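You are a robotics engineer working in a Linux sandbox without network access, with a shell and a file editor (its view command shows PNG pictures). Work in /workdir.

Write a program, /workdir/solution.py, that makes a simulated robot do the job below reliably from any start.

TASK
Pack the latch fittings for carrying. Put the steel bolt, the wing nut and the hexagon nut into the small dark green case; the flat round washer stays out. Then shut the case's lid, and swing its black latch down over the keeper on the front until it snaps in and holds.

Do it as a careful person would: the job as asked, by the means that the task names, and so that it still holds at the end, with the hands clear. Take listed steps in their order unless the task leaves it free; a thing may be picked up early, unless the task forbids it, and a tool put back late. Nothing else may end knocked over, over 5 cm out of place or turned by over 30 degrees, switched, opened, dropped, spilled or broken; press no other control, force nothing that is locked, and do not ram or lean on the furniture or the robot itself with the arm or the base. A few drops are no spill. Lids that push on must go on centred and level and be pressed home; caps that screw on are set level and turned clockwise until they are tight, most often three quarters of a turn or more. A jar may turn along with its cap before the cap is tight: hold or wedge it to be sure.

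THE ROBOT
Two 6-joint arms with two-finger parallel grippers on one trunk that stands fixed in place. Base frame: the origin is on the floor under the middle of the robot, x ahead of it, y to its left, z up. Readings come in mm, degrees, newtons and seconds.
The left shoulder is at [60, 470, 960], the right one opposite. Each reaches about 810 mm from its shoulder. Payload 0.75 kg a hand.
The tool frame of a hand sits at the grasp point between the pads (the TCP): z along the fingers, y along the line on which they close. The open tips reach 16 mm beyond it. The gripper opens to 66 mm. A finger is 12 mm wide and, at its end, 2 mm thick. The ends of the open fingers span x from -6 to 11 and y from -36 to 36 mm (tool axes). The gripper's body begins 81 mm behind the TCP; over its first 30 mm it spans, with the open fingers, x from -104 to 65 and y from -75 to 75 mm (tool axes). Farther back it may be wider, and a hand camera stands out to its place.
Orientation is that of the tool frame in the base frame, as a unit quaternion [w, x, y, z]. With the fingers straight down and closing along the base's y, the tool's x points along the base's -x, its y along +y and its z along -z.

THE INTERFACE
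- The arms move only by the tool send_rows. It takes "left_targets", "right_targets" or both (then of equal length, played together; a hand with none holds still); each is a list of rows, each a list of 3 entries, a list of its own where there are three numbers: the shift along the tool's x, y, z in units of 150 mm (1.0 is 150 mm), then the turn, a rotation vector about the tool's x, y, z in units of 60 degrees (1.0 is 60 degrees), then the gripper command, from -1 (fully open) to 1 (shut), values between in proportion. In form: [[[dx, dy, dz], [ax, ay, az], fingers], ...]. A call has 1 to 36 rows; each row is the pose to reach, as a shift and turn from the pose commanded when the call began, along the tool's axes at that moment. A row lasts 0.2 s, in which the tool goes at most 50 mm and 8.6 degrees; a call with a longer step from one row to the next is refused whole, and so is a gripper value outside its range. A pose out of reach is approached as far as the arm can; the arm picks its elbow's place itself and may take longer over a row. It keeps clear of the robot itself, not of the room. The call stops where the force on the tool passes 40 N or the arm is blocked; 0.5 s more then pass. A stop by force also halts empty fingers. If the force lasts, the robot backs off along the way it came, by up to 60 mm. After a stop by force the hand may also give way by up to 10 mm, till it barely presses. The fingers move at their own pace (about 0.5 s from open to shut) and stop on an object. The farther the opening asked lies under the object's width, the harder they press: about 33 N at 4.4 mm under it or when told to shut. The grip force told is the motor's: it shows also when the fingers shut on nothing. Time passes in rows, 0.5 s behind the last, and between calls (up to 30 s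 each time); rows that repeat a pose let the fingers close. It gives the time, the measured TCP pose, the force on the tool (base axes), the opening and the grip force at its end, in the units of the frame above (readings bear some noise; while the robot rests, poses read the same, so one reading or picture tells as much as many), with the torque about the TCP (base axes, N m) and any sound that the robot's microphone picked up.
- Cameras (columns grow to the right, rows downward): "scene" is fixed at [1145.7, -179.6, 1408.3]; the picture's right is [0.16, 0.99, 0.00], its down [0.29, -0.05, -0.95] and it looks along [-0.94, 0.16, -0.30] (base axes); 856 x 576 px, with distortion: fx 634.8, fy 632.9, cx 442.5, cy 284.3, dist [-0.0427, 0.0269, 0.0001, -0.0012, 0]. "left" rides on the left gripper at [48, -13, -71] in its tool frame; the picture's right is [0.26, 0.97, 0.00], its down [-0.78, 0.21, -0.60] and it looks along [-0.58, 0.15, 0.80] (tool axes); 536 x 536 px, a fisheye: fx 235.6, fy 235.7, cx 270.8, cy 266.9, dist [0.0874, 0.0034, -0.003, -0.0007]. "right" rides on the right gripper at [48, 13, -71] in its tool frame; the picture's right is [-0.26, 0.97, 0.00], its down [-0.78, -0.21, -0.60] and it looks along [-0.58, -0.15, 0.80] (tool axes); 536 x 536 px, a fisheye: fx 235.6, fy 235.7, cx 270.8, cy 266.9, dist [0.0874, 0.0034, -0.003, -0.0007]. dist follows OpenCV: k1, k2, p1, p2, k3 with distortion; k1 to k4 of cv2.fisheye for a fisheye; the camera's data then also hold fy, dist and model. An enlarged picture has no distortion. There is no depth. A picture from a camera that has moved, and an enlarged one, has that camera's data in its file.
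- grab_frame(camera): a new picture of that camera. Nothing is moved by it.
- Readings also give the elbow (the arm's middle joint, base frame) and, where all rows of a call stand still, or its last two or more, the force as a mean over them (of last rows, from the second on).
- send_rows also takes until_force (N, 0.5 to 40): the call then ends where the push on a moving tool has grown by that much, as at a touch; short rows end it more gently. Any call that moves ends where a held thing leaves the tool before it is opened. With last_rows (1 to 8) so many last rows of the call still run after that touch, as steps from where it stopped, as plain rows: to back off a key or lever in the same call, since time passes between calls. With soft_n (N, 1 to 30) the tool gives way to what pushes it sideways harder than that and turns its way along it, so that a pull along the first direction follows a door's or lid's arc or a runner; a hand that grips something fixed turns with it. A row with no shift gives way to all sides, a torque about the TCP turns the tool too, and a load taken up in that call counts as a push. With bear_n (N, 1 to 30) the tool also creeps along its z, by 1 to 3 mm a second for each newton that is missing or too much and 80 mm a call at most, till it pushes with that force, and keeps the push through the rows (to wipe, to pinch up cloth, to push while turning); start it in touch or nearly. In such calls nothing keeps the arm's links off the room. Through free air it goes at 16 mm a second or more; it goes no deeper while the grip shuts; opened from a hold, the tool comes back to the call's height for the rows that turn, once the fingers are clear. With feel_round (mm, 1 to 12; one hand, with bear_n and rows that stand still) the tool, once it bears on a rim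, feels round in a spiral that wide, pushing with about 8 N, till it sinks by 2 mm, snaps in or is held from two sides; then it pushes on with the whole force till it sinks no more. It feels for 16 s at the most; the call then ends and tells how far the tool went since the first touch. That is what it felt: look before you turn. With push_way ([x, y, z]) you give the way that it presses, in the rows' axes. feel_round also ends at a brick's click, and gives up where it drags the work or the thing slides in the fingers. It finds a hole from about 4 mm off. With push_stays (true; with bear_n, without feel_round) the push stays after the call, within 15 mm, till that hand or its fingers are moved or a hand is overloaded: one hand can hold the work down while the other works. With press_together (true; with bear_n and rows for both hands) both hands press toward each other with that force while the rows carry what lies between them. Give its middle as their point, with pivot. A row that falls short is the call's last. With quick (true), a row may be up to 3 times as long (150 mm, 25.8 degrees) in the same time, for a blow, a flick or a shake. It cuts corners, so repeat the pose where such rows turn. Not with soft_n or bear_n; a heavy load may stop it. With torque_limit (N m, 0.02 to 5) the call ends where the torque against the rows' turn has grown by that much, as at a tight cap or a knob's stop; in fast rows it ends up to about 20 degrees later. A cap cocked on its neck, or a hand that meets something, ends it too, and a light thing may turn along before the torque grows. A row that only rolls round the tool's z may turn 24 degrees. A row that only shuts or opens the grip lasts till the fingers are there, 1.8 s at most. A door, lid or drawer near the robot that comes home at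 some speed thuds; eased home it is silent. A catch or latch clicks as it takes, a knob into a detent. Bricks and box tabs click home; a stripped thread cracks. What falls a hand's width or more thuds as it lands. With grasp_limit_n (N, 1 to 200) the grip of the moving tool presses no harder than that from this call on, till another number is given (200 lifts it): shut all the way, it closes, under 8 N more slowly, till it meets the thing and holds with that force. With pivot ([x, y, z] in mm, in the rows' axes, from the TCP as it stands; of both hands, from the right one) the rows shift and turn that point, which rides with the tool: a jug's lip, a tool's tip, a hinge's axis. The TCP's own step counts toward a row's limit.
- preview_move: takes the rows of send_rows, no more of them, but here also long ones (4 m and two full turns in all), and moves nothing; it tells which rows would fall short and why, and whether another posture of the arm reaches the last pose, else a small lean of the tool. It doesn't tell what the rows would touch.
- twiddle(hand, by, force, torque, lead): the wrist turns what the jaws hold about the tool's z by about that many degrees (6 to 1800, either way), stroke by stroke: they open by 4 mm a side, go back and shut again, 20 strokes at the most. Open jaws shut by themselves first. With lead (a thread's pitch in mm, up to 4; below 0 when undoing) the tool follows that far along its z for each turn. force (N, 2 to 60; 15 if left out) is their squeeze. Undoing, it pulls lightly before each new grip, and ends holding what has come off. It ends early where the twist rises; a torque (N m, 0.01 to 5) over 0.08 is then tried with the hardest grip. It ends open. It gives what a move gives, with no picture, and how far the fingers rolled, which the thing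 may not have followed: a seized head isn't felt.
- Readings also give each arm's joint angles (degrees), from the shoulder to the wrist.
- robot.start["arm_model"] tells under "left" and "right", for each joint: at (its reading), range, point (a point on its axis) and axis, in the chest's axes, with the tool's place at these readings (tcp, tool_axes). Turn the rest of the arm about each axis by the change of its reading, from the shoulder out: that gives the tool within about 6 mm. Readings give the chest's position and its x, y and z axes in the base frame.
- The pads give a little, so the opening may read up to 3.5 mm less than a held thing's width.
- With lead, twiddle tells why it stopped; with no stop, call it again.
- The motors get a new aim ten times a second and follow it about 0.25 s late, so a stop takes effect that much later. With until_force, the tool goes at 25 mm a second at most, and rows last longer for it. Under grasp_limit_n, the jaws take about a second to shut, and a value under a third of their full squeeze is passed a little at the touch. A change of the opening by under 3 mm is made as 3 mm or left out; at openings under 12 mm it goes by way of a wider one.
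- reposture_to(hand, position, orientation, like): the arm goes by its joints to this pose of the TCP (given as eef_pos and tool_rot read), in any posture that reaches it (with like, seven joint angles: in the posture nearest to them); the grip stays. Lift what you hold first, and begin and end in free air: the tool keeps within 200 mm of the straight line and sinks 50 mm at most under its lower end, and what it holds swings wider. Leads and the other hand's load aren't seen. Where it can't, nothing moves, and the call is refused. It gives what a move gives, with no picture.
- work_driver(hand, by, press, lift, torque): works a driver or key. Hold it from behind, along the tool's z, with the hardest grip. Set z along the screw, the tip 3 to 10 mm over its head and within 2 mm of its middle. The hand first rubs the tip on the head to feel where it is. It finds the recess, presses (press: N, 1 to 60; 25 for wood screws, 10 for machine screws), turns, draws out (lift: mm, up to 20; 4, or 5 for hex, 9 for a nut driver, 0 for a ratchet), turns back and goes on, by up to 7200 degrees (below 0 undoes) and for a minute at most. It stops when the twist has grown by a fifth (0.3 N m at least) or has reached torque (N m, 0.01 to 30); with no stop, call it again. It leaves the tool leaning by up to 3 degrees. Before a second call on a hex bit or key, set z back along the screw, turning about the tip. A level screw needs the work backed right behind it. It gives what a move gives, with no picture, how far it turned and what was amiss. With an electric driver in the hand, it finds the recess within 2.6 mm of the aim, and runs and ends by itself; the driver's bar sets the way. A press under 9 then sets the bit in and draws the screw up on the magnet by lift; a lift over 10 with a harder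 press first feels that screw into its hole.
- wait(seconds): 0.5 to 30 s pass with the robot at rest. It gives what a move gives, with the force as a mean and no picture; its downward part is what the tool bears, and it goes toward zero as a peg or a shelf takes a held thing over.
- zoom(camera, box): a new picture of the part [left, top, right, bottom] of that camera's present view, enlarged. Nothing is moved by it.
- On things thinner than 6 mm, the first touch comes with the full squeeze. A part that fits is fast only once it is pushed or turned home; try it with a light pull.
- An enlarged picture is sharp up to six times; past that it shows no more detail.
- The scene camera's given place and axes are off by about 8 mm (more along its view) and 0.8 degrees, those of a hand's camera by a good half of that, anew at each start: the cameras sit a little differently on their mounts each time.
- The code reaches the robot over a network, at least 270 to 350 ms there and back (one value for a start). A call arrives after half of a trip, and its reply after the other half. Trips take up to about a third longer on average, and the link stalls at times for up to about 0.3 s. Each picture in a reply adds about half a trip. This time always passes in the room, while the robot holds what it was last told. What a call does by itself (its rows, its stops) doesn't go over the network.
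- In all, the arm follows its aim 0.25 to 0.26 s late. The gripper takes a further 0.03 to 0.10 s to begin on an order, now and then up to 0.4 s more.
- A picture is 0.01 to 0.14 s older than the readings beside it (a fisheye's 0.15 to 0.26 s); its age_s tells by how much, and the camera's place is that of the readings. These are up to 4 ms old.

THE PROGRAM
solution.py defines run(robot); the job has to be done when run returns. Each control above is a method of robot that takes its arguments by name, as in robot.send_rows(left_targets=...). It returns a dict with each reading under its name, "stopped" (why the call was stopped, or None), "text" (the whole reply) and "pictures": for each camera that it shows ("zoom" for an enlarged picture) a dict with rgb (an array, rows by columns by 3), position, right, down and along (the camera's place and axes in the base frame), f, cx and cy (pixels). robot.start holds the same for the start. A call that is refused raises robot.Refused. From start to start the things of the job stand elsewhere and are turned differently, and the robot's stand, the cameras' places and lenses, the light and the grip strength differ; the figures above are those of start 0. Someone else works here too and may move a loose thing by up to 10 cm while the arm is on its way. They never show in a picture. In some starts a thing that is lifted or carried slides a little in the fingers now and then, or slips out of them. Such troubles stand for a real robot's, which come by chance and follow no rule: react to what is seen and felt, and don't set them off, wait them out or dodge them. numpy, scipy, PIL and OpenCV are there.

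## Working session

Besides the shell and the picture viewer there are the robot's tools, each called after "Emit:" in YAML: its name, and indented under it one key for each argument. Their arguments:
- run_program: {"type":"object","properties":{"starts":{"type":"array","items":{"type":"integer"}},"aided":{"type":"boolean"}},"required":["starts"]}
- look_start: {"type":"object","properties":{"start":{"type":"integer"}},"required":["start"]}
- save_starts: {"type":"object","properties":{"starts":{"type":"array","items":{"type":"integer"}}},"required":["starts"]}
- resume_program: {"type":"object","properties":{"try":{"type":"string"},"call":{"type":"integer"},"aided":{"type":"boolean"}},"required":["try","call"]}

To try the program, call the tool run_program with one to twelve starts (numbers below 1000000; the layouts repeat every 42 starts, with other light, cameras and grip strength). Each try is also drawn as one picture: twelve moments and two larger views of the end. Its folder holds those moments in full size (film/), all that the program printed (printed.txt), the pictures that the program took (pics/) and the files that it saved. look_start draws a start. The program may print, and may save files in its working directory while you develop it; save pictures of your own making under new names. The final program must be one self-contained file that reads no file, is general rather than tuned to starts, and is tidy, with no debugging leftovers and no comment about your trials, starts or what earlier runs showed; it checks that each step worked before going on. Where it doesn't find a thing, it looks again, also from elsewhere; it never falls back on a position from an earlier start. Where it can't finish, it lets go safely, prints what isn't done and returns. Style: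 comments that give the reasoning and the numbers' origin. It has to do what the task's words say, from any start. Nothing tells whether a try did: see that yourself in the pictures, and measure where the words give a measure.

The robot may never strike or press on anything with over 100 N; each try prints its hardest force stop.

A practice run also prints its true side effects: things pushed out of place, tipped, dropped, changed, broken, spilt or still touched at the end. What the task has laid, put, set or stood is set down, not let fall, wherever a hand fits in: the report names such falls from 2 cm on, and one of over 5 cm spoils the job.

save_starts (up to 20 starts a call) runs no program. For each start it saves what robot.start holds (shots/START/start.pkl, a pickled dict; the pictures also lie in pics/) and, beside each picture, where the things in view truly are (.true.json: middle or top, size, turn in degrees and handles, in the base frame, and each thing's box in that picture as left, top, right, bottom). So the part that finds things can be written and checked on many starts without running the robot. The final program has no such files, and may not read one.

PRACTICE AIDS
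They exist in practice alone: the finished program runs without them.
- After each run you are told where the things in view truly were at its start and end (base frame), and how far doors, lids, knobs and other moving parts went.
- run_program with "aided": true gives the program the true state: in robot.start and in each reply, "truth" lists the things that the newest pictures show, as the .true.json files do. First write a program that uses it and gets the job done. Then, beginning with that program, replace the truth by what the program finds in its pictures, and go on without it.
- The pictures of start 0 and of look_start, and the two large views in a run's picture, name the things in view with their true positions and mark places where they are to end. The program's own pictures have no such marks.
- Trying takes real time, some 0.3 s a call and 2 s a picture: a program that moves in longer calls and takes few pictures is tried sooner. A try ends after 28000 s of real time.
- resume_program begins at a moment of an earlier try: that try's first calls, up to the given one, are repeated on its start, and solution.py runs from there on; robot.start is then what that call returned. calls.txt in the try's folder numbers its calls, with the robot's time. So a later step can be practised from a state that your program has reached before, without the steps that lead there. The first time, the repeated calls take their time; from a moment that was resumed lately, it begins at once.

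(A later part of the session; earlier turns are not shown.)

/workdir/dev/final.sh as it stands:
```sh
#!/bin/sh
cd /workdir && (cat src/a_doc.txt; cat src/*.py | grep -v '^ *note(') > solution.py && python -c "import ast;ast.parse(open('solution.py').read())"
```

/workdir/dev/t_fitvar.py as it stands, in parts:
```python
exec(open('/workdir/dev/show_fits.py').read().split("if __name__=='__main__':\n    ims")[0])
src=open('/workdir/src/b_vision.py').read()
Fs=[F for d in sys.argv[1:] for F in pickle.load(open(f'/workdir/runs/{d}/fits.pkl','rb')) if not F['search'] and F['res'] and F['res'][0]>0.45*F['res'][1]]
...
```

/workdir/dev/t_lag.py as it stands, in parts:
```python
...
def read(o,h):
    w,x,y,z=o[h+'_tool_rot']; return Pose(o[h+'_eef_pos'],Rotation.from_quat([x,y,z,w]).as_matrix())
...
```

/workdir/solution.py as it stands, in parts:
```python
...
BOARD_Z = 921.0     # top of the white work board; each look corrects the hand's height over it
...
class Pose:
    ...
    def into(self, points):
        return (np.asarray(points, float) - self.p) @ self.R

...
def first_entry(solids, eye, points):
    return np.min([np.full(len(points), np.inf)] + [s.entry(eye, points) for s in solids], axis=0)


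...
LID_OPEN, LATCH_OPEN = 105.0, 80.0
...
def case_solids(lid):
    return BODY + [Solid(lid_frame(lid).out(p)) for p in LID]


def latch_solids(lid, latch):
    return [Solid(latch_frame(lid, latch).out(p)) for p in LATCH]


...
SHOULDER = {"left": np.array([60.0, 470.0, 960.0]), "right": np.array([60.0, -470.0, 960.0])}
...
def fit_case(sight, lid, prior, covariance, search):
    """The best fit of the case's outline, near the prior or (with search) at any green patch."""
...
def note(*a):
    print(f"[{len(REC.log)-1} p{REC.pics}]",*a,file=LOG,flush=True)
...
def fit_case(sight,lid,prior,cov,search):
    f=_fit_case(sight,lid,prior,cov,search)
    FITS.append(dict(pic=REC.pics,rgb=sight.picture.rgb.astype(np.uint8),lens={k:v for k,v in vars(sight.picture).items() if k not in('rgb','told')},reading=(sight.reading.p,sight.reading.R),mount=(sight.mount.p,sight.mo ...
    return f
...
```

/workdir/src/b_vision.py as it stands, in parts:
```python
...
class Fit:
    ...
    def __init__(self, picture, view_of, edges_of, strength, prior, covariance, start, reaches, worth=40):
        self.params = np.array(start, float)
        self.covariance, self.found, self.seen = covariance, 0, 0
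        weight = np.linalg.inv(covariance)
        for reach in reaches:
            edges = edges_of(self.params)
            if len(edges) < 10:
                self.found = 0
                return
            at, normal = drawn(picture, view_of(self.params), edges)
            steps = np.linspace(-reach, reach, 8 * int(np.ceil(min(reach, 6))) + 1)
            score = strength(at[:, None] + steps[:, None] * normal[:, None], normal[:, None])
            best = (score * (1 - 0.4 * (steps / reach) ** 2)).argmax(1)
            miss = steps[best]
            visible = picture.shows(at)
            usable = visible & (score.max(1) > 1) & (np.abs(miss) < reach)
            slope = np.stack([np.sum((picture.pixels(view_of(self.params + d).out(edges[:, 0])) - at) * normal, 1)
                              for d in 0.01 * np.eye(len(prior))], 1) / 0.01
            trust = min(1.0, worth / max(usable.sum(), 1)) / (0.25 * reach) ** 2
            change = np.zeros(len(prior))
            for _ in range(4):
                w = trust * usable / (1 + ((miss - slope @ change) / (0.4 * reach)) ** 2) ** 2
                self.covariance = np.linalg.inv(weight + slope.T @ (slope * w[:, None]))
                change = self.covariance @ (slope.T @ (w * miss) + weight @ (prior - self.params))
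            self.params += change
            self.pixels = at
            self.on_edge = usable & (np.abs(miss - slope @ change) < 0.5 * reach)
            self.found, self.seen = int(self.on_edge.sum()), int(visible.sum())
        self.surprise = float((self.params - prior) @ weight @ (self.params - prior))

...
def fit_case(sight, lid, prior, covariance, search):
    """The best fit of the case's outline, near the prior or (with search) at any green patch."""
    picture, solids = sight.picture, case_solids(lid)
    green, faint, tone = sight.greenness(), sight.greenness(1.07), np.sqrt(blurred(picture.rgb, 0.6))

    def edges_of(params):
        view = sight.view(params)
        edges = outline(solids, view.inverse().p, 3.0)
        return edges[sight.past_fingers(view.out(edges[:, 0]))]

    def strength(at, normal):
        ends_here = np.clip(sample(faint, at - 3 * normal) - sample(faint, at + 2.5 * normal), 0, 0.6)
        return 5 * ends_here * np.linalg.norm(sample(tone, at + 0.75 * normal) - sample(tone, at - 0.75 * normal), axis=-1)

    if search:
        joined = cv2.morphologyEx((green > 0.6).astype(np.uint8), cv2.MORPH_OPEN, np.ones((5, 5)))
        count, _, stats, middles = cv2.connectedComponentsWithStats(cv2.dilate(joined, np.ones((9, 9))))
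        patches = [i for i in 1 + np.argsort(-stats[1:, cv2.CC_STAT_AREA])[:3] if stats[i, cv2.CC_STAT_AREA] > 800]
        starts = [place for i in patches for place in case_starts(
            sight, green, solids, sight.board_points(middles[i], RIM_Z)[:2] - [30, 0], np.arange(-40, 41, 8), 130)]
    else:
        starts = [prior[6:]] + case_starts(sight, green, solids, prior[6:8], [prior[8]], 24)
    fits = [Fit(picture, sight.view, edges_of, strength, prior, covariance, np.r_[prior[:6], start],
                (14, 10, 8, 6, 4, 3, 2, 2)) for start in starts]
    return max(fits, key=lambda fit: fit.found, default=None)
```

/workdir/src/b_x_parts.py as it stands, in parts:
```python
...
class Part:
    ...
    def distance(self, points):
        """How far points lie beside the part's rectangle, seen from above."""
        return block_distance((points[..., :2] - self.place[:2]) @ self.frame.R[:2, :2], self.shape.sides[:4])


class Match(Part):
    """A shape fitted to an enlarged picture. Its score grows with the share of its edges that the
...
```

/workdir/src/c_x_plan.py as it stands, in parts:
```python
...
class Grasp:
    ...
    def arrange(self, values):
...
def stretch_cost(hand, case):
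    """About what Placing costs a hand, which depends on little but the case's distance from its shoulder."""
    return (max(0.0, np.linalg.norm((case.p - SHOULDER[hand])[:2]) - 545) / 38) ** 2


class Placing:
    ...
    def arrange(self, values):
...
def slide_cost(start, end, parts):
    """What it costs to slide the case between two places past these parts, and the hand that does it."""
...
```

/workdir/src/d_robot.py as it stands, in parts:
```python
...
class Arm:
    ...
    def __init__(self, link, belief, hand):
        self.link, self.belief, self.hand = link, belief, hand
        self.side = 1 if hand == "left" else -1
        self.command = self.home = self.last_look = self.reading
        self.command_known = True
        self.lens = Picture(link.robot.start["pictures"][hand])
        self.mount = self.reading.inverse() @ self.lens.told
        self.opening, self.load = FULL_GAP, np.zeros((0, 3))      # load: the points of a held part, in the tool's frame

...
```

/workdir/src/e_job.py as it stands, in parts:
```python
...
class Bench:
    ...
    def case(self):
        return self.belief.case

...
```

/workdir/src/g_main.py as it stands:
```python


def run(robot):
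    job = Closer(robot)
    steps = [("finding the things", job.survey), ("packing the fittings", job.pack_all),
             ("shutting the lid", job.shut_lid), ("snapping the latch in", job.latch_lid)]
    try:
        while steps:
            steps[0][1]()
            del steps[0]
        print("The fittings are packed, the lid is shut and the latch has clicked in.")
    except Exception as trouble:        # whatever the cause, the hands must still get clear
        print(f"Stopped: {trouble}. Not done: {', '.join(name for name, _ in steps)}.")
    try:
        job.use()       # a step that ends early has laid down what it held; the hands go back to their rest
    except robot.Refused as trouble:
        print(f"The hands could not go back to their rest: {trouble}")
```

```bash
cd /workdir && python - <<'E'
p='src/g_main.py'; s=open(p).read()
s=s.replace('''        print("The fittings are packed, the lid is shut and the latch has clicked in.")
''',''); open(p,'w').write(s)
E
dev/final.sh; python - <<'E'
import ast,collections
src=open('/workdir/solution.py').read(); t=ast.parse(src)
loads=collections.Counter(); stores=collections.defaultdict(list)
for n in ast.walk(t):
    if isinstance(n,ast.Name): 
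        if isinstance(n.ctx,ast.Load): loads[n.id]+=1
        else: stores[n.id].append(n.lineno)
    elif isinstance(n,ast.Attribute):
        if isinstance(n.ctx,ast.Load): loads[n.attr]+=1
        else: stores[n.attr].append(n.lineno)
    elif isinstance(n,(ast.FunctionDef,ast.ClassDef)): stores[n.name].append(n.lineno)
print('never read:',{k:v for k,v in stores.items() if not loads[k] and k not in('_','run') and not k.startswith('__')})
for f in ast.walk(t):
    if isinstance(f,ast.FunctionDef):
        L={n.id for n in ast.walk(f) if isinstance(n,ast.Name) and isinstance(n.ctx,ast.Load)}
        S={n.id for n in ast.walk(f) if isinstance(n,ast.Name) and isinstance(n.ctx,ast.Store)}|{a.arg for a in f.args.args}
        if S-L-{'_','self'}: print(f.name,f.lineno,S-L-{'_','self'})
E
grep -n "\.pixels = \|fit\.pixels\|on_edge\|\.lead\b\|\.values\b[^(]" solution.py | cut -c1-140; grep -n -i "trial\|start [0-9]\|earlier run\|debug\|truth\|open(" solution.py; awk 'length>125' solution.py | wc -l
```

```text
never read: {}
fit_case 456 {'count'}
357:            self.pixels = at
358:            self.on_edge = usable & (np.abs(miss - slope @ change) < 0.5 * reach)
359:            self.found, self.seen = int(self.on_edge.sum()), int(visible.sum())
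918:        self.values = cheapest(cost, self.RANGES, [earlier.values] if earlier else [])
919:        self.cost = self.arrange(self.values)
993:                          [np.r_[0, 0, 0, grasp.values]], tries=500)
1055:        toward_hinge, toward_top = (np.interp(lid, [0, LID_OPEN], pair) for pair in self.values.reshape(2, 2))
1060:        self.values = values
1271:        self.lead = lead
1296:            self.command, self.command_known = forward(self.hand, self.angles(self.reading) + self.lead)[0], True
5
```

```bash
cd /workdir && python - <<'E'
def edit(p,*pairs):
    s=open(p).read()
    for a,b in pairs:
        assert s.count(a)==1,(p,a,s.count(a)); s=s.replace(a,b)
    open(p,'w').write(s)
edit('src/b_vision.py',('''            self.pixels = at
            self.on_edge = usable & (np.abs(miss - slope @ change) < 0.5 * reach)
            self.found, self.seen = int(self.on_edge.sum()), int(visible.sum())
''','''            on_edge = usable & (np.abs(miss - slope @ change) < 0.5 * reach)
            self.found, self.seen = int(on_edge.sum()), int(visible.sum())
'''),('        count, _, stats, middles = ','        _, _, stats, middles = '),
('self.covariance, self.found, self.seen = covariance, 0, 0','self.covariance, self.found, self.seen, self.surprise = covariance, 0, 0, np.inf'))
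edit('src/d_robot.py',('''        self.command_known = True
        self.lens''','''        self.command_known, self.lead = True, np.zeros(6)       # lead: of the joints' commands over the joints
        self.lens'''))
E
dev/final.sh; awk 'length>125{print FILENAME": "FNR": "$0}' solution.py | cut -c1-170; head -22 solution.py; tail -20 solution.py; cp solution.py dev/final_v1.py
```

```text
solution.py: 679:         if match.score > Match.SURE and not any(other.name == match.name or other.distance(match.place) < 4 for other in found):
solution.py: 696:         clear = first_entry(case_solids(lid) + latch_solids(lid, LATCH_OPEN), case.into(eye.p), case.into(few.reshape(-1, 3))) > 1
solution.py: 999:         return (grasp.arrange(values[3:]) + stretch_cost(grasp.hand, case) + slide_cost(self.start, self.place, self.parts)[0]
solution.py: 1394:             fits = {lid: fit_case(sight, lid, H @ self.belief.mean, covariance, search=moved > 50) for lid in lids or [self.lid]}
solution.py: 1444:             spot = np.array([min(self.case.p[0], 400) + ahead, np.clip(self.case.p[1] + arm.side * aside, -380, 310), BOARD_Z])
"""Packs the bolt, the wing nut and the hexagon nut into the small case, shuts its lid and latches it.

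The arms are soft and their readings lie some millimetres and degrees off, so every touch is prepared
by a close look with the hand's own camera, in which a model's edges are fitted to the picture.

1. Survey: each hand looks over its half of the board and finds the case and the fittings. The washer
   is recognised too, so that it is neither taken for a nut nor pushed away.
2. Packing: a fitting is looked at again from close by, pinched with the fingertips on the board and set
   down on the case's floor. Where no hand reaches both, the case is slid nearer and later slid back.
   A look into the case, and over the board for whatever doesn't show there, checks the result.
3. Lid: one hand leads it down by the open latch and eases it home. A picture tells that it is shut.
4. Latch: one hand backs the light case, the other swings the latch down and presses until it clicks.
"""
import cv2
import numpy as np
from scipy.ndimage import maximum_filter
from scipy.spatial import ConvexHull
from scipy.spatial.transform import Rotation

# ---------------------------------------------------------------------------
# Frames and shapes. Lengths are in mm, angles in degrees.
# ---------------------------------------------------------------------------
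                return
        # Both let up together, or the one left pressing would shove the case away.
        slack = {arm: arm.command.twist_to(arm.pressing([np.zeros(3)], [np.zeros(3)])[0]) for arm in ramps}
        self.link.send({arm: [arm.command.nudged(share * twist) for share in eased(6)] for arm, twist in slack.items()})


def run(robot):
    job = Closer(robot)
    steps = [("finding the things", job.survey), ("packing the fittings", job.pack_all),
             ("shutting the lid", job.shut_lid), ("snapping the latch in", job.latch_lid)]
    try:
        while steps:
            steps[0][1]()
            del steps[0]
    except Exception as trouble:        # whatever the cause, the hands must still get clear
        print(f"Stopped: {trouble}. Not done: {', '.join(name for name, _ in steps)}.")
    try:
        job.use()       # a step that ends early has laid down what it held; the hands go back to their rest
    except robot.Refused as trouble:
        print(f"The hands could not go back to their rest: {trouble}")
```

```bash
cd /workdir && python - <<'E'
def edit(p,*pairs):
    s=open(p).read()
    for a,b in pairs:
        assert s.count(a)==1,(p,a,s.count(a)); s=s.replace(a,b)
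    open(p,'w').write(s)
edit('src/b_x_parts.py',('''        if match.score > Match.SURE and not any(other.name == match.name or other.distance(match.place) < 4 for other in found):
''','''        taken = any(other.name == match.name or other.distance(match.place) < 4 for other in found)
        if match.score > Match.SURE and not taken:
'''),('''        clear = first_entry(case_solids(lid) + latch_solids(lid, LATCH_OPEN), case.into(eye.p), case.into(few.reshape(-1, 3))) > 1
''','''        solids = case_solids(lid) + latch_solids(lid, LATCH_OPEN)
        clear = first_entry(solids, case.into(eye.p), case.into(few.reshape(-1, 3))) > 1
'''))
edit('src/c_x_plan.py',('''        return (grasp.arrange(values[3:]) + stretch_cost(grasp.hand, case) + slide_cost(self.start, self.place, self.parts)[0]
                + 0.15 * sum(stretch_cost(hand, case) for hand in SHOULDER))
''','''        return (grasp.arrange(values[3:]) + slide_cost(self.start, self.place, self.parts)[0]
                + stretch_cost(grasp.hand, case) + 0.15 * sum(stretch_cost(hand, case) for hand in SHOULDER))
'''))
edit('src/e_job.py',('''            fits = {lid: fit_case(sight, lid, H @ self.belief.mean, covariance, search=moved > 50) for lid in lids or [self.lid]}
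''','''            fits = {lid: fit_case(sight, lid, H @ self.belief.mean, covariance, search=moved > 50)
                    for lid in lids or [self.lid]}
'''),('''            spot = np.array([min(self.case.p[0], 400) + ahead, np.clip(self.case.p[1] + arm.side * aside, -380, 310), BOARD_Z])
''','''            x, y = self.case.p[:2]
            spot = np.array([min(x, 400) + ahead, np.clip(y + arm.side * aside, -380, 310), BOARD_Z])
'''))
E
dev/final.sh; awk 'length>125' solution.py | wc -l; grep -c "note(" solution.py; cp solution.py dev/final_v1.py; python -c "import runpy; m=runpy.run_path('solution.py'); print(m['run'])"
```

```text
0
0
<function run at 0x7f6559a4d080>
```

Emit:
run_program:
  starts: [1008,1009,1011,1012,1017,1018,1021,1025,1027,1029,1030,1031]

```text
start 1008: the program ran to its end; ended at 312 s after 105 calls; force stops 0; side effects: none; picture: runs/037_start1008/film.png
truly, at the start (base frame, mm): bolt middle [360.0, 289.0, 930.0], turned 89.0 degrees; small case middle [405.0, 66.0, 958.0], turned -84.0 degrees; wing nut middle [292.0, -53.0, 931.0], turned 144.0 degrees; nut middle [473.0, 324.0, 925.0], turned 71.0 degrees; small case lid middle [507.0, 77.0, 1054.0], turned to 105.0 degrees (shut 0.0, open 105.0); small case latch middle [526.0, 79.0, 1139.0], turned to 80.0 degrees (shut 0.0, open 80.0); glue spreader middle [575.0, 655.0, 1021.0], turned -65.0 degrees; used sanding disc middle [535.0, 505.0, 851.0], turned -90.0 degrees; grinder pad middle [535.0, 505.0, 844.0], turned to 0.0 degrees (shut 0.0, open 360.0); cut-off glue bottle middle [575.0, 655.0, 885.0], turned -90.0 degrees
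truly, at the end (base frame, mm): bolt middle [399.0, 82.0, 934.0], turned -174.0 degrees; small case middle [412.0, 65.0, 958.0], turned -84.0 degrees; wing nut middle [426.0, 53.0, 935.0], turned -2.0 degrees; nut middle [442.0, 74.0, 929.0], turned 6.0 degrees; small case lid middle [417.0, 66.0, 1015.0], turned to -0.0 degrees (shut 0.0, open 105.0); small case latch middle [344.0, 59.0, 987.0], turned to -0.0 degrees (shut 0.0, open 80.0); glue spreader middle [575.0, 655.0, 1021.0], turned -65.0 degrees; used sanding disc middle [535.0, 505.0, 851.0], turned -90.0 degrees; grinder pad middle [535.0, 505.0, 844.0], turned to 0.0 degrees (shut 0.0, open 360.0); cut-off glue bottle middle [575.0, 655.0, 885.0], turned -90.0 degrees
truly, parts that move: small case lid turns from 0 (shut) to 105 (open) degrees: 105 at the start, -0 to 105 on the way, -0 at the end; small case latch turns from 0 (shut) to 80 (open) degrees: 80 at the start, -0 to 80 on the way, -0 at the end; grinder pad turns from 0 (shut) to 360 (open) degrees: 0 at the start, 0 to 0 on the way, 0 at the end

start 1009: the program ran to its end; ended at 483 s after 177 calls; force stops 0; side effects: none; picture: runs/037_start1009/film.png
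truly, at the start (base frame, mm): bolt middle [405.0, 249.0, 930.0], turned -127.0 degrees; small case middle [475.0, 56.0, 958.0], turned -98.0 degrees; wing nut middle [516.0, -149.0, 931.0], turned -177.0 degrees; nut middle [464.0, 229.0, 925.0], turned 121.0 degrees; small case lid middle [577.0, 42.0, 1054.0], turned to 105.0 degrees (shut 0.0, open 105.0); small case latch middle [595.0, 40.0, 1139.0], turned to 80.0 degrees (shut 0.0, open 80.0); glue spreader middle [575.0, 655.0, 1021.0], turned -65.0 degrees; used sanding disc middle [535.0, 505.0, 851.0], turned -90.0 degrees; grinder pad middle [535.0, 505.0, 844.0], turned to 0.0 degrees (shut 0.0, open 360.0); cut-off glue bottle middle [575.0, 655.0, 885.0], turned -90.0 degrees
truly, at the end (base frame, mm): bolt middle [439.0, 99.0, 931.0], turned -166.0 degrees; small case middle [448.0, 90.0, 958.0], turned -78.0 degrees; wing nut middle [485.0, 92.0, 935.0], turned 11.0 degrees; nut middle [451.0, 84.0, 933.0], turned -49.0 degrees; small case lid middle [453.0, 91.0, 1015.0], turned to -0.0 degrees (shut 0.0, open 105.0); small case latch middle [382.0, 75.0, 987.0], turned to -0.0 degrees (shut 0.0, open 80.0)
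truly, parts that move: small case lid turns from 0 (shut) to 105 (open) degrees: 105 at the start, -0 to 105 on the way, -0 at the end; small case latch turns from 0 (shut) to 80 (open) degrees: 80 at the start, -0 to 80 on the way, -0 at the end; grinder pad turns from 0 (shut) to 360 (open) degrees: 0 at the start, 0 to 0 on the way, 0 at the end

start 1011: the program ran to its end; ended at 420 s after 145 calls; force stops 0; side effects: none; picture: runs/037_start1011/film.png
truly, at the start (base frame, mm): bolt middle [421.0, 170.0, 930.0], turned 46.0 degrees; small case middle [472.0, -43.0, 958.0], turned -91.0 degrees; wing nut middle [524.0, -256.0, 931.0], turned 85.0 degrees; nut middle [603.0, 152.0, 925.0], turned 17.0 degrees; small case lid middle [575.0, -45.0, 1054.0], turned to 105.0 degrees (shut 0.0, open 105.0); small case latch middle [593.0, -45.0, 1139.0], turned to 80.0 degrees (shut 0.0, open 80.0); glue spreader middle [575.0, 555.0, 1021.0], turned -65.0 degrees; used sanding disc middle [535.0, 405.0, 851.0], turned -90.0 degrees; grinder pad middle [535.0, 405.0, 844.0], turned to 0.0 degrees (shut 0.0, open 360.0); cut-off glue bottle middle [575.0, 555.0, 885.0], turned -90.0 degrees; washer middle [500.0, -210.0, 922.0], turned -90.0 degrees; laminate chip middle [390.0, -365.0, 751.0], turned -30.0 degrees; laminate chip middle [475.0, 485.0, 751.0], turned -65.0 degrees
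truly, at the end (base frame, mm): bolt middle [484.0, -16.0, 933.0], turned -3.0 degrees; small case middle [466.0, -33.0, 958.0], turned -94.0 degrees; wing nut middle [477.0, -59.0, 935.0], turned -178.0 degrees; nut middle [501.0, -42.0, 929.0], turned -155.0 degrees; small case lid middle [471.0, -34.0, 1015.0], turned to -0.0 degrees (shut 0.0, open 105.0); small case latch middle [398.0, -28.0, 987.0], turned to -0.0 degrees (shut 0.0, open 80.0); glue spreader middle [575.0, 555.0, 1021.0], turned -65.0 degrees; used sanding disc middle [535.0, 405.0, 851.0], turned -90.0 degrees; grinder pad middle [535.0, 405.0, 844.0], turned to 0.0 degrees (shut 0.0, open 360.0); cut-off glue bottle middle [575.0, 555.0, 885.0], turned -90.0 degrees; washer middle [500.0, -210.0, 922.0], turned -90.0 degrees; laminate chip middle [390.0, -365.0, 751.0], turned -30.0 degrees
truly, parts that move: small case lid turns from 0 (shut) to 105 (open) degrees: 105 at the start, -0 to 105 on the way, -0 at the end; small case latch turns from 0 (shut) to 80 (open) degrees: 80 at the start, -0 to 80 on the way, -0 at the end; grinder pad turns from 0 (shut) to 360 (open) degrees: 0 at the start, 0 to 0 on the way, 0 at the end

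start 1012: the program ran to its end; ended at 352 s after 127 calls; force stops 0; side effects: none; picture: runs/037_start1012/film.png
truly, at the start (base frame, mm): bolt middle [334.0, 219.0, 930.0], turned 100.0 degrees; small case middle [435.0, 0.0, 958.0], turned -90.0 degrees; wing nut middle [370.0, -228.0, 931.0], turned -48.0 degrees; nut middle [557.0, 179.0, 925.0], turned 141.0 degrees; small case lid middle [538.0, 0.0, 1054.0], turned to 105.0 degrees (shut 0.0, open 105.0); small case latch middle [556.0, 0.0, 1139.0], turned to 80.0 degrees (shut 0.0, open 80.0); glue spreader middle [575.0, 605.0, 1021.0], turned -65.0 degrees; used sanding disc middle [535.0, 455.0, 851.0], turned -90.0 degrees; grinder pad middle [535.0, 455.0, 844.0], turned to 0.0 degrees (shut 0.0, open 360.0); cut-off glue bottle middle [575.0, 605.0, 885.0], turned -90.0 degrees; washer middle [500.0, -160.0, 922.0], turned -90.0 degrees; laminate chip middle [390.0, -315.0, 751.0], turned -30.0 degrees; laminate chip middle [475.0, 535.0, 751.0], turned -65.0 degrees
truly, at the end (base frame, mm): bolt middle [462.0, 0.0, 931.0], turned 3.0 degrees; small case middle [444.0, -2.0, 958.0], turned -91.0 degrees; wing nut middle [473.0, -19.0, 935.0], turned 175.0 degrees; nut middle [471.0, 24.0, 933.0], turned 19.0 degrees; small case lid middle [449.0, -2.0, 1015.0], turned to -0.0 degrees (shut 0.0, open 105.0); small case latch middle [376.0, 0.0, 987.0], turned to -0.0 degrees (shut 0.0, open 80.0); glue spreader middle [575.0, 605.0, 1021.0], turned -65.0 degrees; used sanding disc middle [535.0, 455.0, 851.0], turned -90.0 degrees; grinder pad middle [535.0, 455.0, 844.0], turned to 0.0 degrees (shut 0.0, open 360.0); cut-off glue bottle middle [575.0, 605.0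, 885.0], turned -90.0 degrees; washer middle [500.0, -160.0, 922.0], turned -90.0 degrees; laminate chip middle [390.0, -315.0, 751.0], turned -30.0 degrees
truly, parts that move: small case lid turns from 0 (shut) to 105 (open) degrees: 105 at the start, -0 to 105 on the way, -0 at the end; small case latch turns from 0 (shut) to 80 (open) degrees: 80 at the start, -0 to 80 on the way, -0 at the end; grinder pad turns from 0 (shut) to 360 (open) degrees: 0 at the start, 0 to 0 on the way, 0 at the end

start 1017: the program ran to its end; ended at 334 s after 113 calls; force stops 0; side effects: none; picture: runs/037_start1017/film.png
truly, at the start (base frame, mm): bolt middle [326.0, 267.0, 930.0], turned -37.0 degrees; small case middle [342.0, 99.0, 958.0], turned -94.0 degrees; wing nut middle [381.0, -109.0, 931.0], turned -75.0 degrees; nut middle [388.0, 219.0, 925.0], turned -155.0 degrees; small case lid middle [445.0, 92.0, 1054.0], turned to 105.0 degrees (shut 0.0, open 105.0); small case latch middle [463.0, 90.0, 1139.0], turned to 80.0 degrees (shut 0.0, open 80.0); glue spreader middle [575.0, 705.0, 1021.0], turned -65.0 degrees; used sanding disc middle [535.0, 555.0, 851.0], turned -90.0 degrees; grinder pad middle [535.0, 555.0, 844.0], turned to 0.0 degrees (shut 0.0, open 360.0)
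truly, at the end (base frame, mm): small case middle [348.0, 101.0, 958.0], turned -93.0 degrees; small case lid middle [353.0, 101.0, 1015.0], turned to -0.0 degrees (shut 0.0, open 105.0); small case latch middle [280.0, 105.0, 987.0], turned to -0.0 degrees (shut 0.0, open 80.0); glue spreader middle [575.0, 705.0, 1021.0], turned -65.0 degrees
truly, parts that move: small case lid turns from 0 (shut) to 105 (open) degrees: 105 at the start, -0 to 105 on the way, -0 at the end; small case latch turns from 0 (shut) to 80 (open) degrees: 80 at the start, -0 to 80 on the way, -0 at the end; grinder pad turns from 0 (shut) to 360 (open) degrees: 0 at the start, 0 to 0 on the way, 0 at the end

start 1018: the program ran to its end; ended at 329 s after 105 calls; force stops 0; side effects: none; picture: runs/037_start1018/film.png
truly, at the start (base frame, mm): bolt middle [321.0, 223.0, 930.0], turned -148.0 degrees; small case middle [351.0, -39.0, 958.0], turned -95.0 degrees; wing nut middle [475.0, -132.0, 931.0], turned 150.0 degrees; nut middle [609.0, 142.0, 925.0], turned -26.0 degrees; small case lid middle [454.0, -47.0, 1054.0], turned to 105.0 degrees (shut 0.0, open 105.0); small case latch middle [472.0, -49.0, 1139.0], turned to 80.0 degrees (shut 0.0, open 80.0); glue spreader middle [575.0, 555.0, 1021.0], turned -65.0 degrees; used sanding disc middle [535.0, 405.0, 851.0], turned -90.0 degrees; grinder pad middle [535.0, 405.0, 844.0], turned to 0.0 degrees (shut 0.0, open 360.0); cut-off glue bottle middle [575.0, 555.0, 885.0], turned -90.0 degrees; washer middle [500.0, -210.0, 922.0], turned -90.0 degrees; laminate chip middle [390.0, -365.0, 751.0], turned -30.0 degrees; laminate chip middle [475.0, 485.0, 751.0], turned -65.0 degrees
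truly, at the end (base frame, mm): bolt middle [349.0, -27.0, 933.0], turned 175.0 degrees; small case middle [358.0, -37.0, 958.0], turned -94.0 degrees; wing nut middle [356.0, -58.0, 935.0], turned -6.0 degrees; nut middle [400.0, -41.0, 929.0], turned 156.0 degrees; small case lid middle [363.0, -37.0, 1015.0], turned to -0.0 degrees (shut 0.0, open 105.0); small case latch middle [290.0, -32.0, 987.0], turned to -0.0 degrees (shut 0.0, open 80.0); glue spreader middle [575.0, 555.0, 1021.0], turned -65.0 degrees; used sanding disc middle [535.0, 405.0, 851.0], turned -90.0 degrees; cut-off glue bottle middle [575.0, 555.0, 885.0], turned -90.0 degrees; washer middle [500.0, -210.0, 922.0], turned -90.0 degrees; laminate chip middle [390.0, -365.0, 751.0], turned -30.0 degrees
truly, parts that move: small case lid turns from 0 (shut) to 105 (open) degrees: 105 at the start, -0 to 105 on the way, -0 at the end; small case latch turns from 0 (shut) to 80 (open) degrees: 80 at the start, -0 to 80 on the way, -0 at the end; grinder pad turns from 0 (shut) to 360 (open) degrees: 0 at the start, 0 to 0 on the way, 0 at the end

start 1021: the program ran to its end; ended at 369 s after 139 calls; force stops 0; side effects: bit case tipped; bit case was pushed out of place; picture: runs/037_start1021/film.png
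truly, at the start (base frame, mm): bolt middle [256.0, 72.0, 930.0], turned 147.0 degrees; small case middle [475.0, -212.0, 958.0], turned -92.0 degrees; wing nut middle [242.0, -279.0, 931.0], turned 27.0 degrees; nut middle [352.0, 60.0, 925.0], turned -42.0 degrees; small case lid middle [578.0, -216.0, 1054.0], turned to 105.0 degrees (shut 0.0, open 105.0); small case latch middle [596.0, -217.0, 1139.0], turned to 80.0 degrees (shut 0.0, open 80.0); glue spreader middle [525.0, 405.0, 1021.0], turned -65.0 degrees; washer middle [450.0, -360.0, 922.0], turned -90.0 degrees; cut-off glue bottle middle [525.0, 405.0, 885.0], turned -90.0 degrees; laminate chip middle [340.0, -515.0, 751.0], turned -30.0 degrees; used sanding disc middle [485.0, 255.0, 851.0], turned -90.0 degrees; grinder pad middle [485.0, 255.0, 844.0], turned to 0.0 degrees (shut 0.0, open 360.0); laminate chip middle [440.0, 425.0, 751.0], turned 30.0 degrees; laminate chip middle [425.0, 335.0, 751.0], turned -65.0 degrees; staple gun lever middle [523.0, 742.0, 878.0], turned to -0.0 degrees (shut 0.0, open 24.0)
truly, at the end (base frame, mm): bolt middle [567.0, -19.0, 931.0], turned 151.0 degrees; small case middle [557.0, -7.0, 983.0], turned -77.0 degrees; wing nut middle [571.0, -54.0, 929.0], turned -120.0 degrees; nut middle [539.0, -23.0, 928.0], turned 102.0 degrees; small case lid middle [612.0, 6.0, 982.0], turned to 0.2 degrees (shut 0.0, open 105.0); small case latch middle [580.0, -1.0, 1053.0], turned to -0.0 degrees (shut 0.0, open 80.0); glue spreader middle [525.0, 405.0, 1021.0], turned -65.0 degrees; washer middle [450.0, -360.0, 922.0], turned -90.0 degrees; cut-off glue bottle middle [525.0, 405.0, 885.0], turned -90.0 degrees; laminate chip middle [340.0, -515.0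, 751.0], turned -30.0 degrees; used sanding disc middle [485.0, 255.0, 851.0], turned -90.0 degrees; grinder pad middle [485.0, 255.0, 844.0], turned to 0.0 degrees (shut 0.0, open 360.0); laminate chip middle [440.0, 425.0, 751.0], turned 30.0 degrees; laminate chip middle [425.0, 335.0, 751.0], turned -65.0 degrees
truly, parts that move: small case lid turns from 0 (shut) to 105 (open) degrees: 105 at the start, -0 to 105 on the way, 0.2 at the end; small case latch turns from 0 (shut) to 80 (open) degrees: 80 at the start, -0 to 80 on the way, -0 at the end; grinder pad turns from 0 (shut) to 360 (open) degrees: 0 at the start, 0 to 0 on the way, 0 at the end; staple gun lever turns from 0 (shut) to 24 (open) degrees: -0 at the start, -0 to -0 on the way, -0 at the end; grinder switch slides from 0 (shut) to 11 (open) mm: 0 at the start, 0 to 0 on the way, 0 at the end

start 1025: the program ran to its end; ended at 442 s after 165 calls; force stops 0; side effects: none; picture: runs/037_start1025/film.png
truly, at the start (base frame, mm): bolt middle [365.0, 275.0, 930.0], turned -3.0 degrees; small case middle [406.0, 60.0, 958.0], turned -88.0 degrees; wing nut middle [465.0, -86.0, 931.0], turned 16.0 degrees; nut middle [495.0, 201.0, 925.0], turned -74.0 degrees; small case lid middle [509.0, 63.0, 1054.0], turned to 105.0 degrees (shut 0.0, open 105.0); small case latch middle [527.0, 63.0, 1139.0], turned to 80.0 degrees (shut 0.0, open 80.0); glue spreader middle [575.0, 655.0, 1021.0], turned -65.0 degrees; used sanding disc middle [535.0, 505.0, 851.0], turned -90.0 degrees; grinder pad middle [535.0, 505.0, 844.0], turned to 0.0 degrees (shut 0.0, open 360.0); cut-off glue bottle middle [575.0, 655.0, 885.0], turned -90.0 degrees
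truly, at the end (base frame, mm): small case middle [402.0, 47.0, 958.0], turned -83.0 degrees; small case lid middle [407.0, 48.0, 1015.0], turned to -0.0 degrees (shut 0.0, open 105.0); small case latch middle [334.0, 39.0, 987.0], turned to -0.0 degrees (shut 0.0, open 80.0); used sanding disc middle [535.0, 505.0, 851.0], turned -90.0 degrees; laminate chip middle [390.0, -265.0, 751.0], turned -30.0 degrees
truly, parts that move: small case lid turns from 0 (shut) to 105 (open) degrees: 105 at the start, -0 to 105 on the way, -0 at the end; small case latch turns from 0 (shut) to 80 (open) degrees: 80 at the start, -0 to 80 on the way, -0 at the end; grinder pad turns from 0 (shut) to 360 (open) degrees: 0 at the start, 0 to 0 on the way, 0 at the end

start 1027: the program ran to its end; ended at 363 s after 126 calls; force stops 0; side effects: none; picture: runs/037_start1027/film.png
truly, at the start (base frame, mm): bolt middle [315.0, 202.0, 930.0], turned 108.0 degrees; small case middle [445.0, -76.0, 958.0], turned -89.0 degrees; wing nut middle [300.0, -170.0, 931.0], turned -7.0 degrees; nut middle [617.0, 157.0, 925.0], turned 174.0 degrees; small case lid middle [548.0, -74.0, 1054.0], turned to 105.0 degrees (shut 0.0, open 105.0); small case latch middle [566.0, -74.0, 1139.0], turned to 80.0 degrees (shut 0.0, open 80.0); glue spreader middle [575.0, 555.0, 1021.0], turned -65.0 degrees; used sanding disc middle [535.0, 405.0, 851.0], turned -90.0 degrees; grinder pad middle [535.0, 405.0, 844.0], turned to 0.0 degrees (shut 0.0, open 360.0); cut-off glue bottle middle [575.0, 555.0, 885.0], turned -90.0 degrees; washer middle [500.0, -210.0, 922.0], turned -90.0 degrees; laminate chip middle [390.0, -365.0, 751.0], turned -30.0 degrees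; laminate chip middle [475.0, 485.0, 751.0], turned -65.0 degrees
truly, at the end (base frame, mm): bolt middle [449.0, -33.0, 932.0], turned -8.0 degrees; small case middle [436.0, -63.0, 958.0], turned -85.0 degrees; wing nut middle [461.0, -97.0, 930.0], turned 57.0 degrees; nut middle [449.0, -54.0, 929.0], turned 4.0 degrees; small case lid middle [441.0, -62.0, 1015.0], turned to -0.0 degrees (shut 0.0, open 105.0); small case latch middle [368.0, -68.0, 987.0], turned to 0.0 degrees (shut 0.0, open 80.0); glue spreader middle [575.0, 555.0, 1021.0], turned -65.0 degrees; used sanding disc middle [535.0, 405.0, 851.0], turned -90.0 degrees; grinder pad middle [535.0, 405.0, 844.0], turned to 0.0 degrees (shut 0.0, open 360.0); washer middle [500.0, -210.0, 922.0], turned -90.0 degrees; cut-off glue bottle middle [575.0, 555.0, 885.0], turned -90.0 degrees; laminate chip middle [390.0, -365.0, 751.0], turned -30.0 degrees
truly, parts that move: small case lid turns from 0 (shut) to 105 (open) degrees: 105 at the start, -0 to 105 on the way, -0 at the end; small case latch turns from 0 (shut) to 80 (open) degrees: 80 at the start, 0 to 80 on the way, 0 at the end; grinder pad turns from 0 (shut) to 360 (open) degrees: 0 at the start, 0 to 0 on the way, 0 at the end

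start 1029: the program ran to its end; ended at 436 s after 160 calls; force stops 0; side effects: none; picture: runs/037_start1029/film.png
truly, at the start (base frame, mm): bolt middle [466.0, 53.0, 930.0], turned -27.0 degrees; small case middle [527.0, -88.0, 958.0], turned -95.0 degrees; wing nut middle [349.0, -224.0, 931.0], turned 122.0 degrees; nut middle [582.0, 155.0, 925.0], turned 106.0 degrees; small case lid middle [629.0, -97.0, 1054.0], turned to 105.0 degrees (shut 0.0, open 105.0); small case latch middle [648.0, -99.0, 1139.0], turned to 80.0 degrees (shut 0.0, open 80.0); glue spreader middle [625.0, 505.0, 1021.0], turned -65.0 degrees; cut-off glue bottle middle [625.0, 505.0, 885.0], turned -90.0 degrees; used sanding disc middle [585.0, 355.0, 851.0], turned -90.0 degrees; laminate chip middle [440.0, -415.0, 751.0], turned -30.0 degrees; grinder pad middle [585.0, 355.0, 844.0], turned to 0.0 degrees (shut 0.0, open 360.0)
truly, at the end (base frame, mm): small case middle [520.0, -77.0, 958.0], turned -95.0 degrees; small case lid middle [525.0, -77.0, 1015.0], turned to -0.0 degrees (shut 0.0, open 105.0); small case latch middle [452.0, -72.0, 987.0], turned to -0.0 degrees (shut 0.0, open 80.0); glue spreader middle [625.0, 505.0, 1021.0], turned -65.0 degrees; washer middle [550.0, -260.0, 922.0], turned -90.0 degrees; cut-off glue bottle middle [625.0, 505.0, 885.0], turned -90.0 degrees; laminate chip middle [440.0, -415.0, 751.0], turned -30.0 degrees
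truly, parts that move: small case lid turns from 0 (shut) to 105 (open) degrees: 105 at the start, -0 to 105 on the way, -0 at the end; small case latch turns from 0 (shut) to 80 (open) degrees: 80 at the start, -0 to 80 on the way, -0 at the end; grinder pad turns from 0 (shut) to 360 (open) degrees: 0 at the start, 0 to 0 on the way, 0 at the end

start 1030: the program ran to its end; ended at 547 s after 210 calls; force stops 0; side effects: none; picture: runs/037_start1030/film.png
truly, at the start (base frame, mm): bolt middle [541.0, 174.0, 930.0], turned 42.0 degrees; small case middle [456.0, -83.0, 958.0], turned -94.0 degrees; wing nut middle [639.0, -202.0, 931.0], turned 122.0 degrees; nut middle [675.0, 222.0, 925.0], turned -177.0 degrees; small case lid middle [559.0, -91.0, 1054.0], turned to 105.0 degrees (shut 0.0, open 105.0); small case latch middle [577.0, -92.0, 1139.0], turned to 80.0 degrees (shut 0.0, open 80.0); glue spreader middle [675.0, 555.0, 1021.0], turned -65.0 degrees
truly, at the end (base frame, mm): bolt middle [455.0, -54.0, 934.0], turned -1.0 degrees; small case middle [445.0, -72.0, 958.0], turned -92.0 degrees; wing nut middle [612.0, -202.0, 932.0], turned 150.0 degrees; nut middle [458.0, -75.0, 933.0], turned 84.0 degrees; small case lid middle [548.0, -76.0, 1054.0], turned to 105.0 degrees (shut 0.0, open 105.0); small case latch middle [566.0, -77.0, 1139.0], turned to 80.0 degrees (shut 0.0, open 80.0); glue spreader middle [675.0, 555.0, 1021.0], turned -65.0 degrees
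truly, parts that move: small case lid turns from 0 (shut) to 105 (open) degrees: 105 at the start, 105 to 105 on the way, 105 at the end; small case latch turns from 0 (shut) to 80 (open) degrees: 80 at the start, 80 to 80 on the way, 80 at the end; grinder pad turns from 0 (shut) to 360 (open) degrees: 0 at the start, 0 to 0 on the way, 0 at the end
Stopped: these are not in the case: wing nut. Not done: packing the fittings, shutting the lid, snapping the latch in.

start 1031: the program ran to its end; ended at 410 s after 145 calls; force stops 0; side effects: none; picture: runs/037_start1031/film.png
truly, at the start (base frame, mm): bolt middle [306.0, 244.0, 930.0], turned 66.0 degrees; small case middle [410.0, 49.0, 958.0], turned -92.0 degrees; wing nut middle [501.0, -112.0, 931.0], turned -122.0 degrees; nut middle [501.0, 167.0, 925.0], turned 30.0 degrees; small case lid middle [513.0, 46.0, 1054.0], turned to 105.0 degrees (shut 0.0, open 105.0); small case latch middle [531.0, 45.0, 1139.0], turned to 80.0 degrees (shut 0.0, open 80.0); glue spreader middle [575.0, 605.0, 1021.0], turned -65.0 degrees; used sanding disc middle [535.0, 455.0, 851.0], turned -90.0 degrees; grinder pad middle [535.0, 455.0, 844.0], turned to 0.0 degrees (shut 0.0, open 360.0); cut-off glue bottle middle [575.0, 605.0, 885.0], turned -90.0 degrees; washer middle [500.0, -160.0, 922.0], turned -90.0 degrees; laminate chip middle [390.0, -315.0, 751.0], turned -30.0 degrees; laminate chip middle [475.0, 535.0, 751.0], turned -65.0 degrees
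truly, at the end (base frame, mm): small case middle [397.0, 46.0, 958.0], turned -94.0 degrees; small case lid middle [402.0, 45.0, 1015.0], turned to -0.0 degrees (shut 0.0, open 105.0); small case latch middle [329.0, 51.0, 987.0], turned to -0.0 degrees (shut 0.0, open 80.0); glue spreader middle [575.0, 605.0, 1021.0], turned -65.0 degrees; used sanding disc middle [535.0, 455.0, 851.0], turned -90.0 degrees; grinder pad middle [535.0, 455.0, 844.0], turned to 0.0 degrees (shut 0.0, open 360.0); cut-off glue bottle middle [575.0, 605.0, 885.0], turned -90.0 degrees; washer middle [500.0, -160.0, 922.0], turned -90.0 degrees; laminate chip middle [390.0, -315.0, 751.0], turned -30.0 degrees
truly, parts that move: small case lid turns from 0 (shut) to 105 (open) degrees: 105 at the start, -0 to 105 on the way, -0 at the end; small case latch turns from 0 (shut) to 80 (open) degrees: 80 at the start, -0 to 80 on the way, -0 at the end; grinder pad turns from 0 (shut) to 360 (open) degrees: 0 at the start, 0 to 0 on the way, 0 at the end
```

View /workdir/runs/037_start1021/film.png

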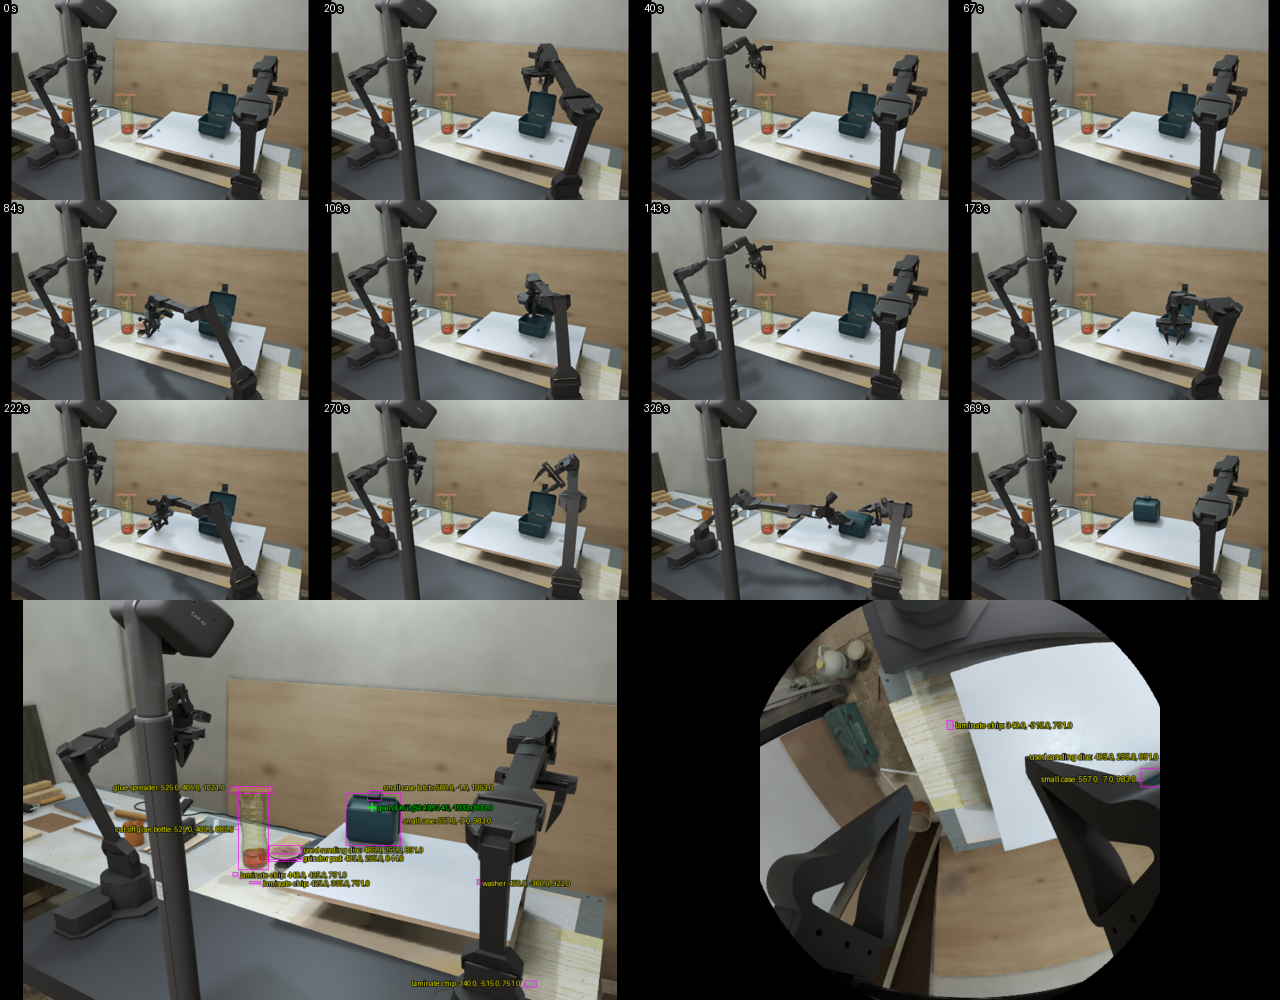

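```bash
cd /workdir && ls runs/037_start1021 runs/037_start1021/film; tail -42 runs/037_start1021/calls.txt | cut -c1-170
```

```text
runs/037_start1021:
calls.txt
film
film.png
pics
printed.txt
solution.py

runs/037_start1021/film:
00_0s.png
01_20s.png
02_40s.png
03_67s.png
04_84s.png
05_106s.png
06_143s.png
07_173s.png
08_222s.png
09_270s.png
10_326s.png
11_369s.png
98 243.0 s send_rows
99 245.6 s send_rows
100 251.2 s send_rows
101 251.6 s grab_frame
102 252.2 s zoom
103 270.4 s send_rows
104 277.9 s send_rows
105 278.2 s grab_frame
106 280.7 s send_rows
107 281.1 s grab_frame
108 282.6 s send_rows
109 284.2 s send_rows
110 291.7 s send_rows
111 299.5 s send_rows
112 302.1 s send_rows
113 302.5 s grab_frame
114 309.2 s send_rows
115 309.6 s grab_frame
116 313.0 s send_rows
117 314.2 s send_rows
118 315.4 s send_rows
119 323.4 s send_rows
120 323.7 s grab_frame
121 326.3 s send_rows
122 326.7 s grab_frame
123 328.2 s send_rows
124 329.6 s send_rows
125 330.8 s send_rows
126 335.7 s send_rows
127 337.4 s send_rows
128 339.2 s send_rows
129 340.9 s send_rows
130 342.6 s send_rows
131 344.3 s send_rows
132 345.9 s send_rows
133 348.0 s send_rows
134 349.9 s send_rows
135 351.1 s send_rows
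136 353.8 s send_rows
137 362.1 s send_rows
138 363.5 s send_rows
139 369.2 s send_rows
```

```bash
cd /workdir && ls && ls runs | tail -20 && wc -l src/* && cat dev/build.sh dev/final.sh
```

```text
dev
pics
runs
shots
solution.py
src
start0
035_start23
035_start25
035_start3
035_start58
036_start15
036_start23
036_start25
036_start58
037_start1008
037_start1009
037_start1011
037_start1012
037_start1017
037_start1018
037_start1021
037_start1025
037_start1027
037_start1029
037_start1030
037_start1031
   13 src/a_doc.txt
  243 src/a_geometry.py
  223 src/b_vision.py
  246 src/b_x_parts.py
  136 src/c_room.py
  177 src/c_x_plan.py
   79 src/c_y_close.py
  218 src/d_robot.py
  416 src/e_job.py
   95 src/f_close.py
   16 src/g_main.py
 1862 total
#!/bin/sh
cd /workdir && cat src/*.py "$@" > solution.py && python -c "import ast;ast.parse(open('solution.py').read())"
#!/bin/sh
cd /workdir && (cat src/a_doc.txt; cat src/*.py | grep -v '^ *note(') > solution.py && python -c "import ast;ast.parse(open('solution.py').read())"
```

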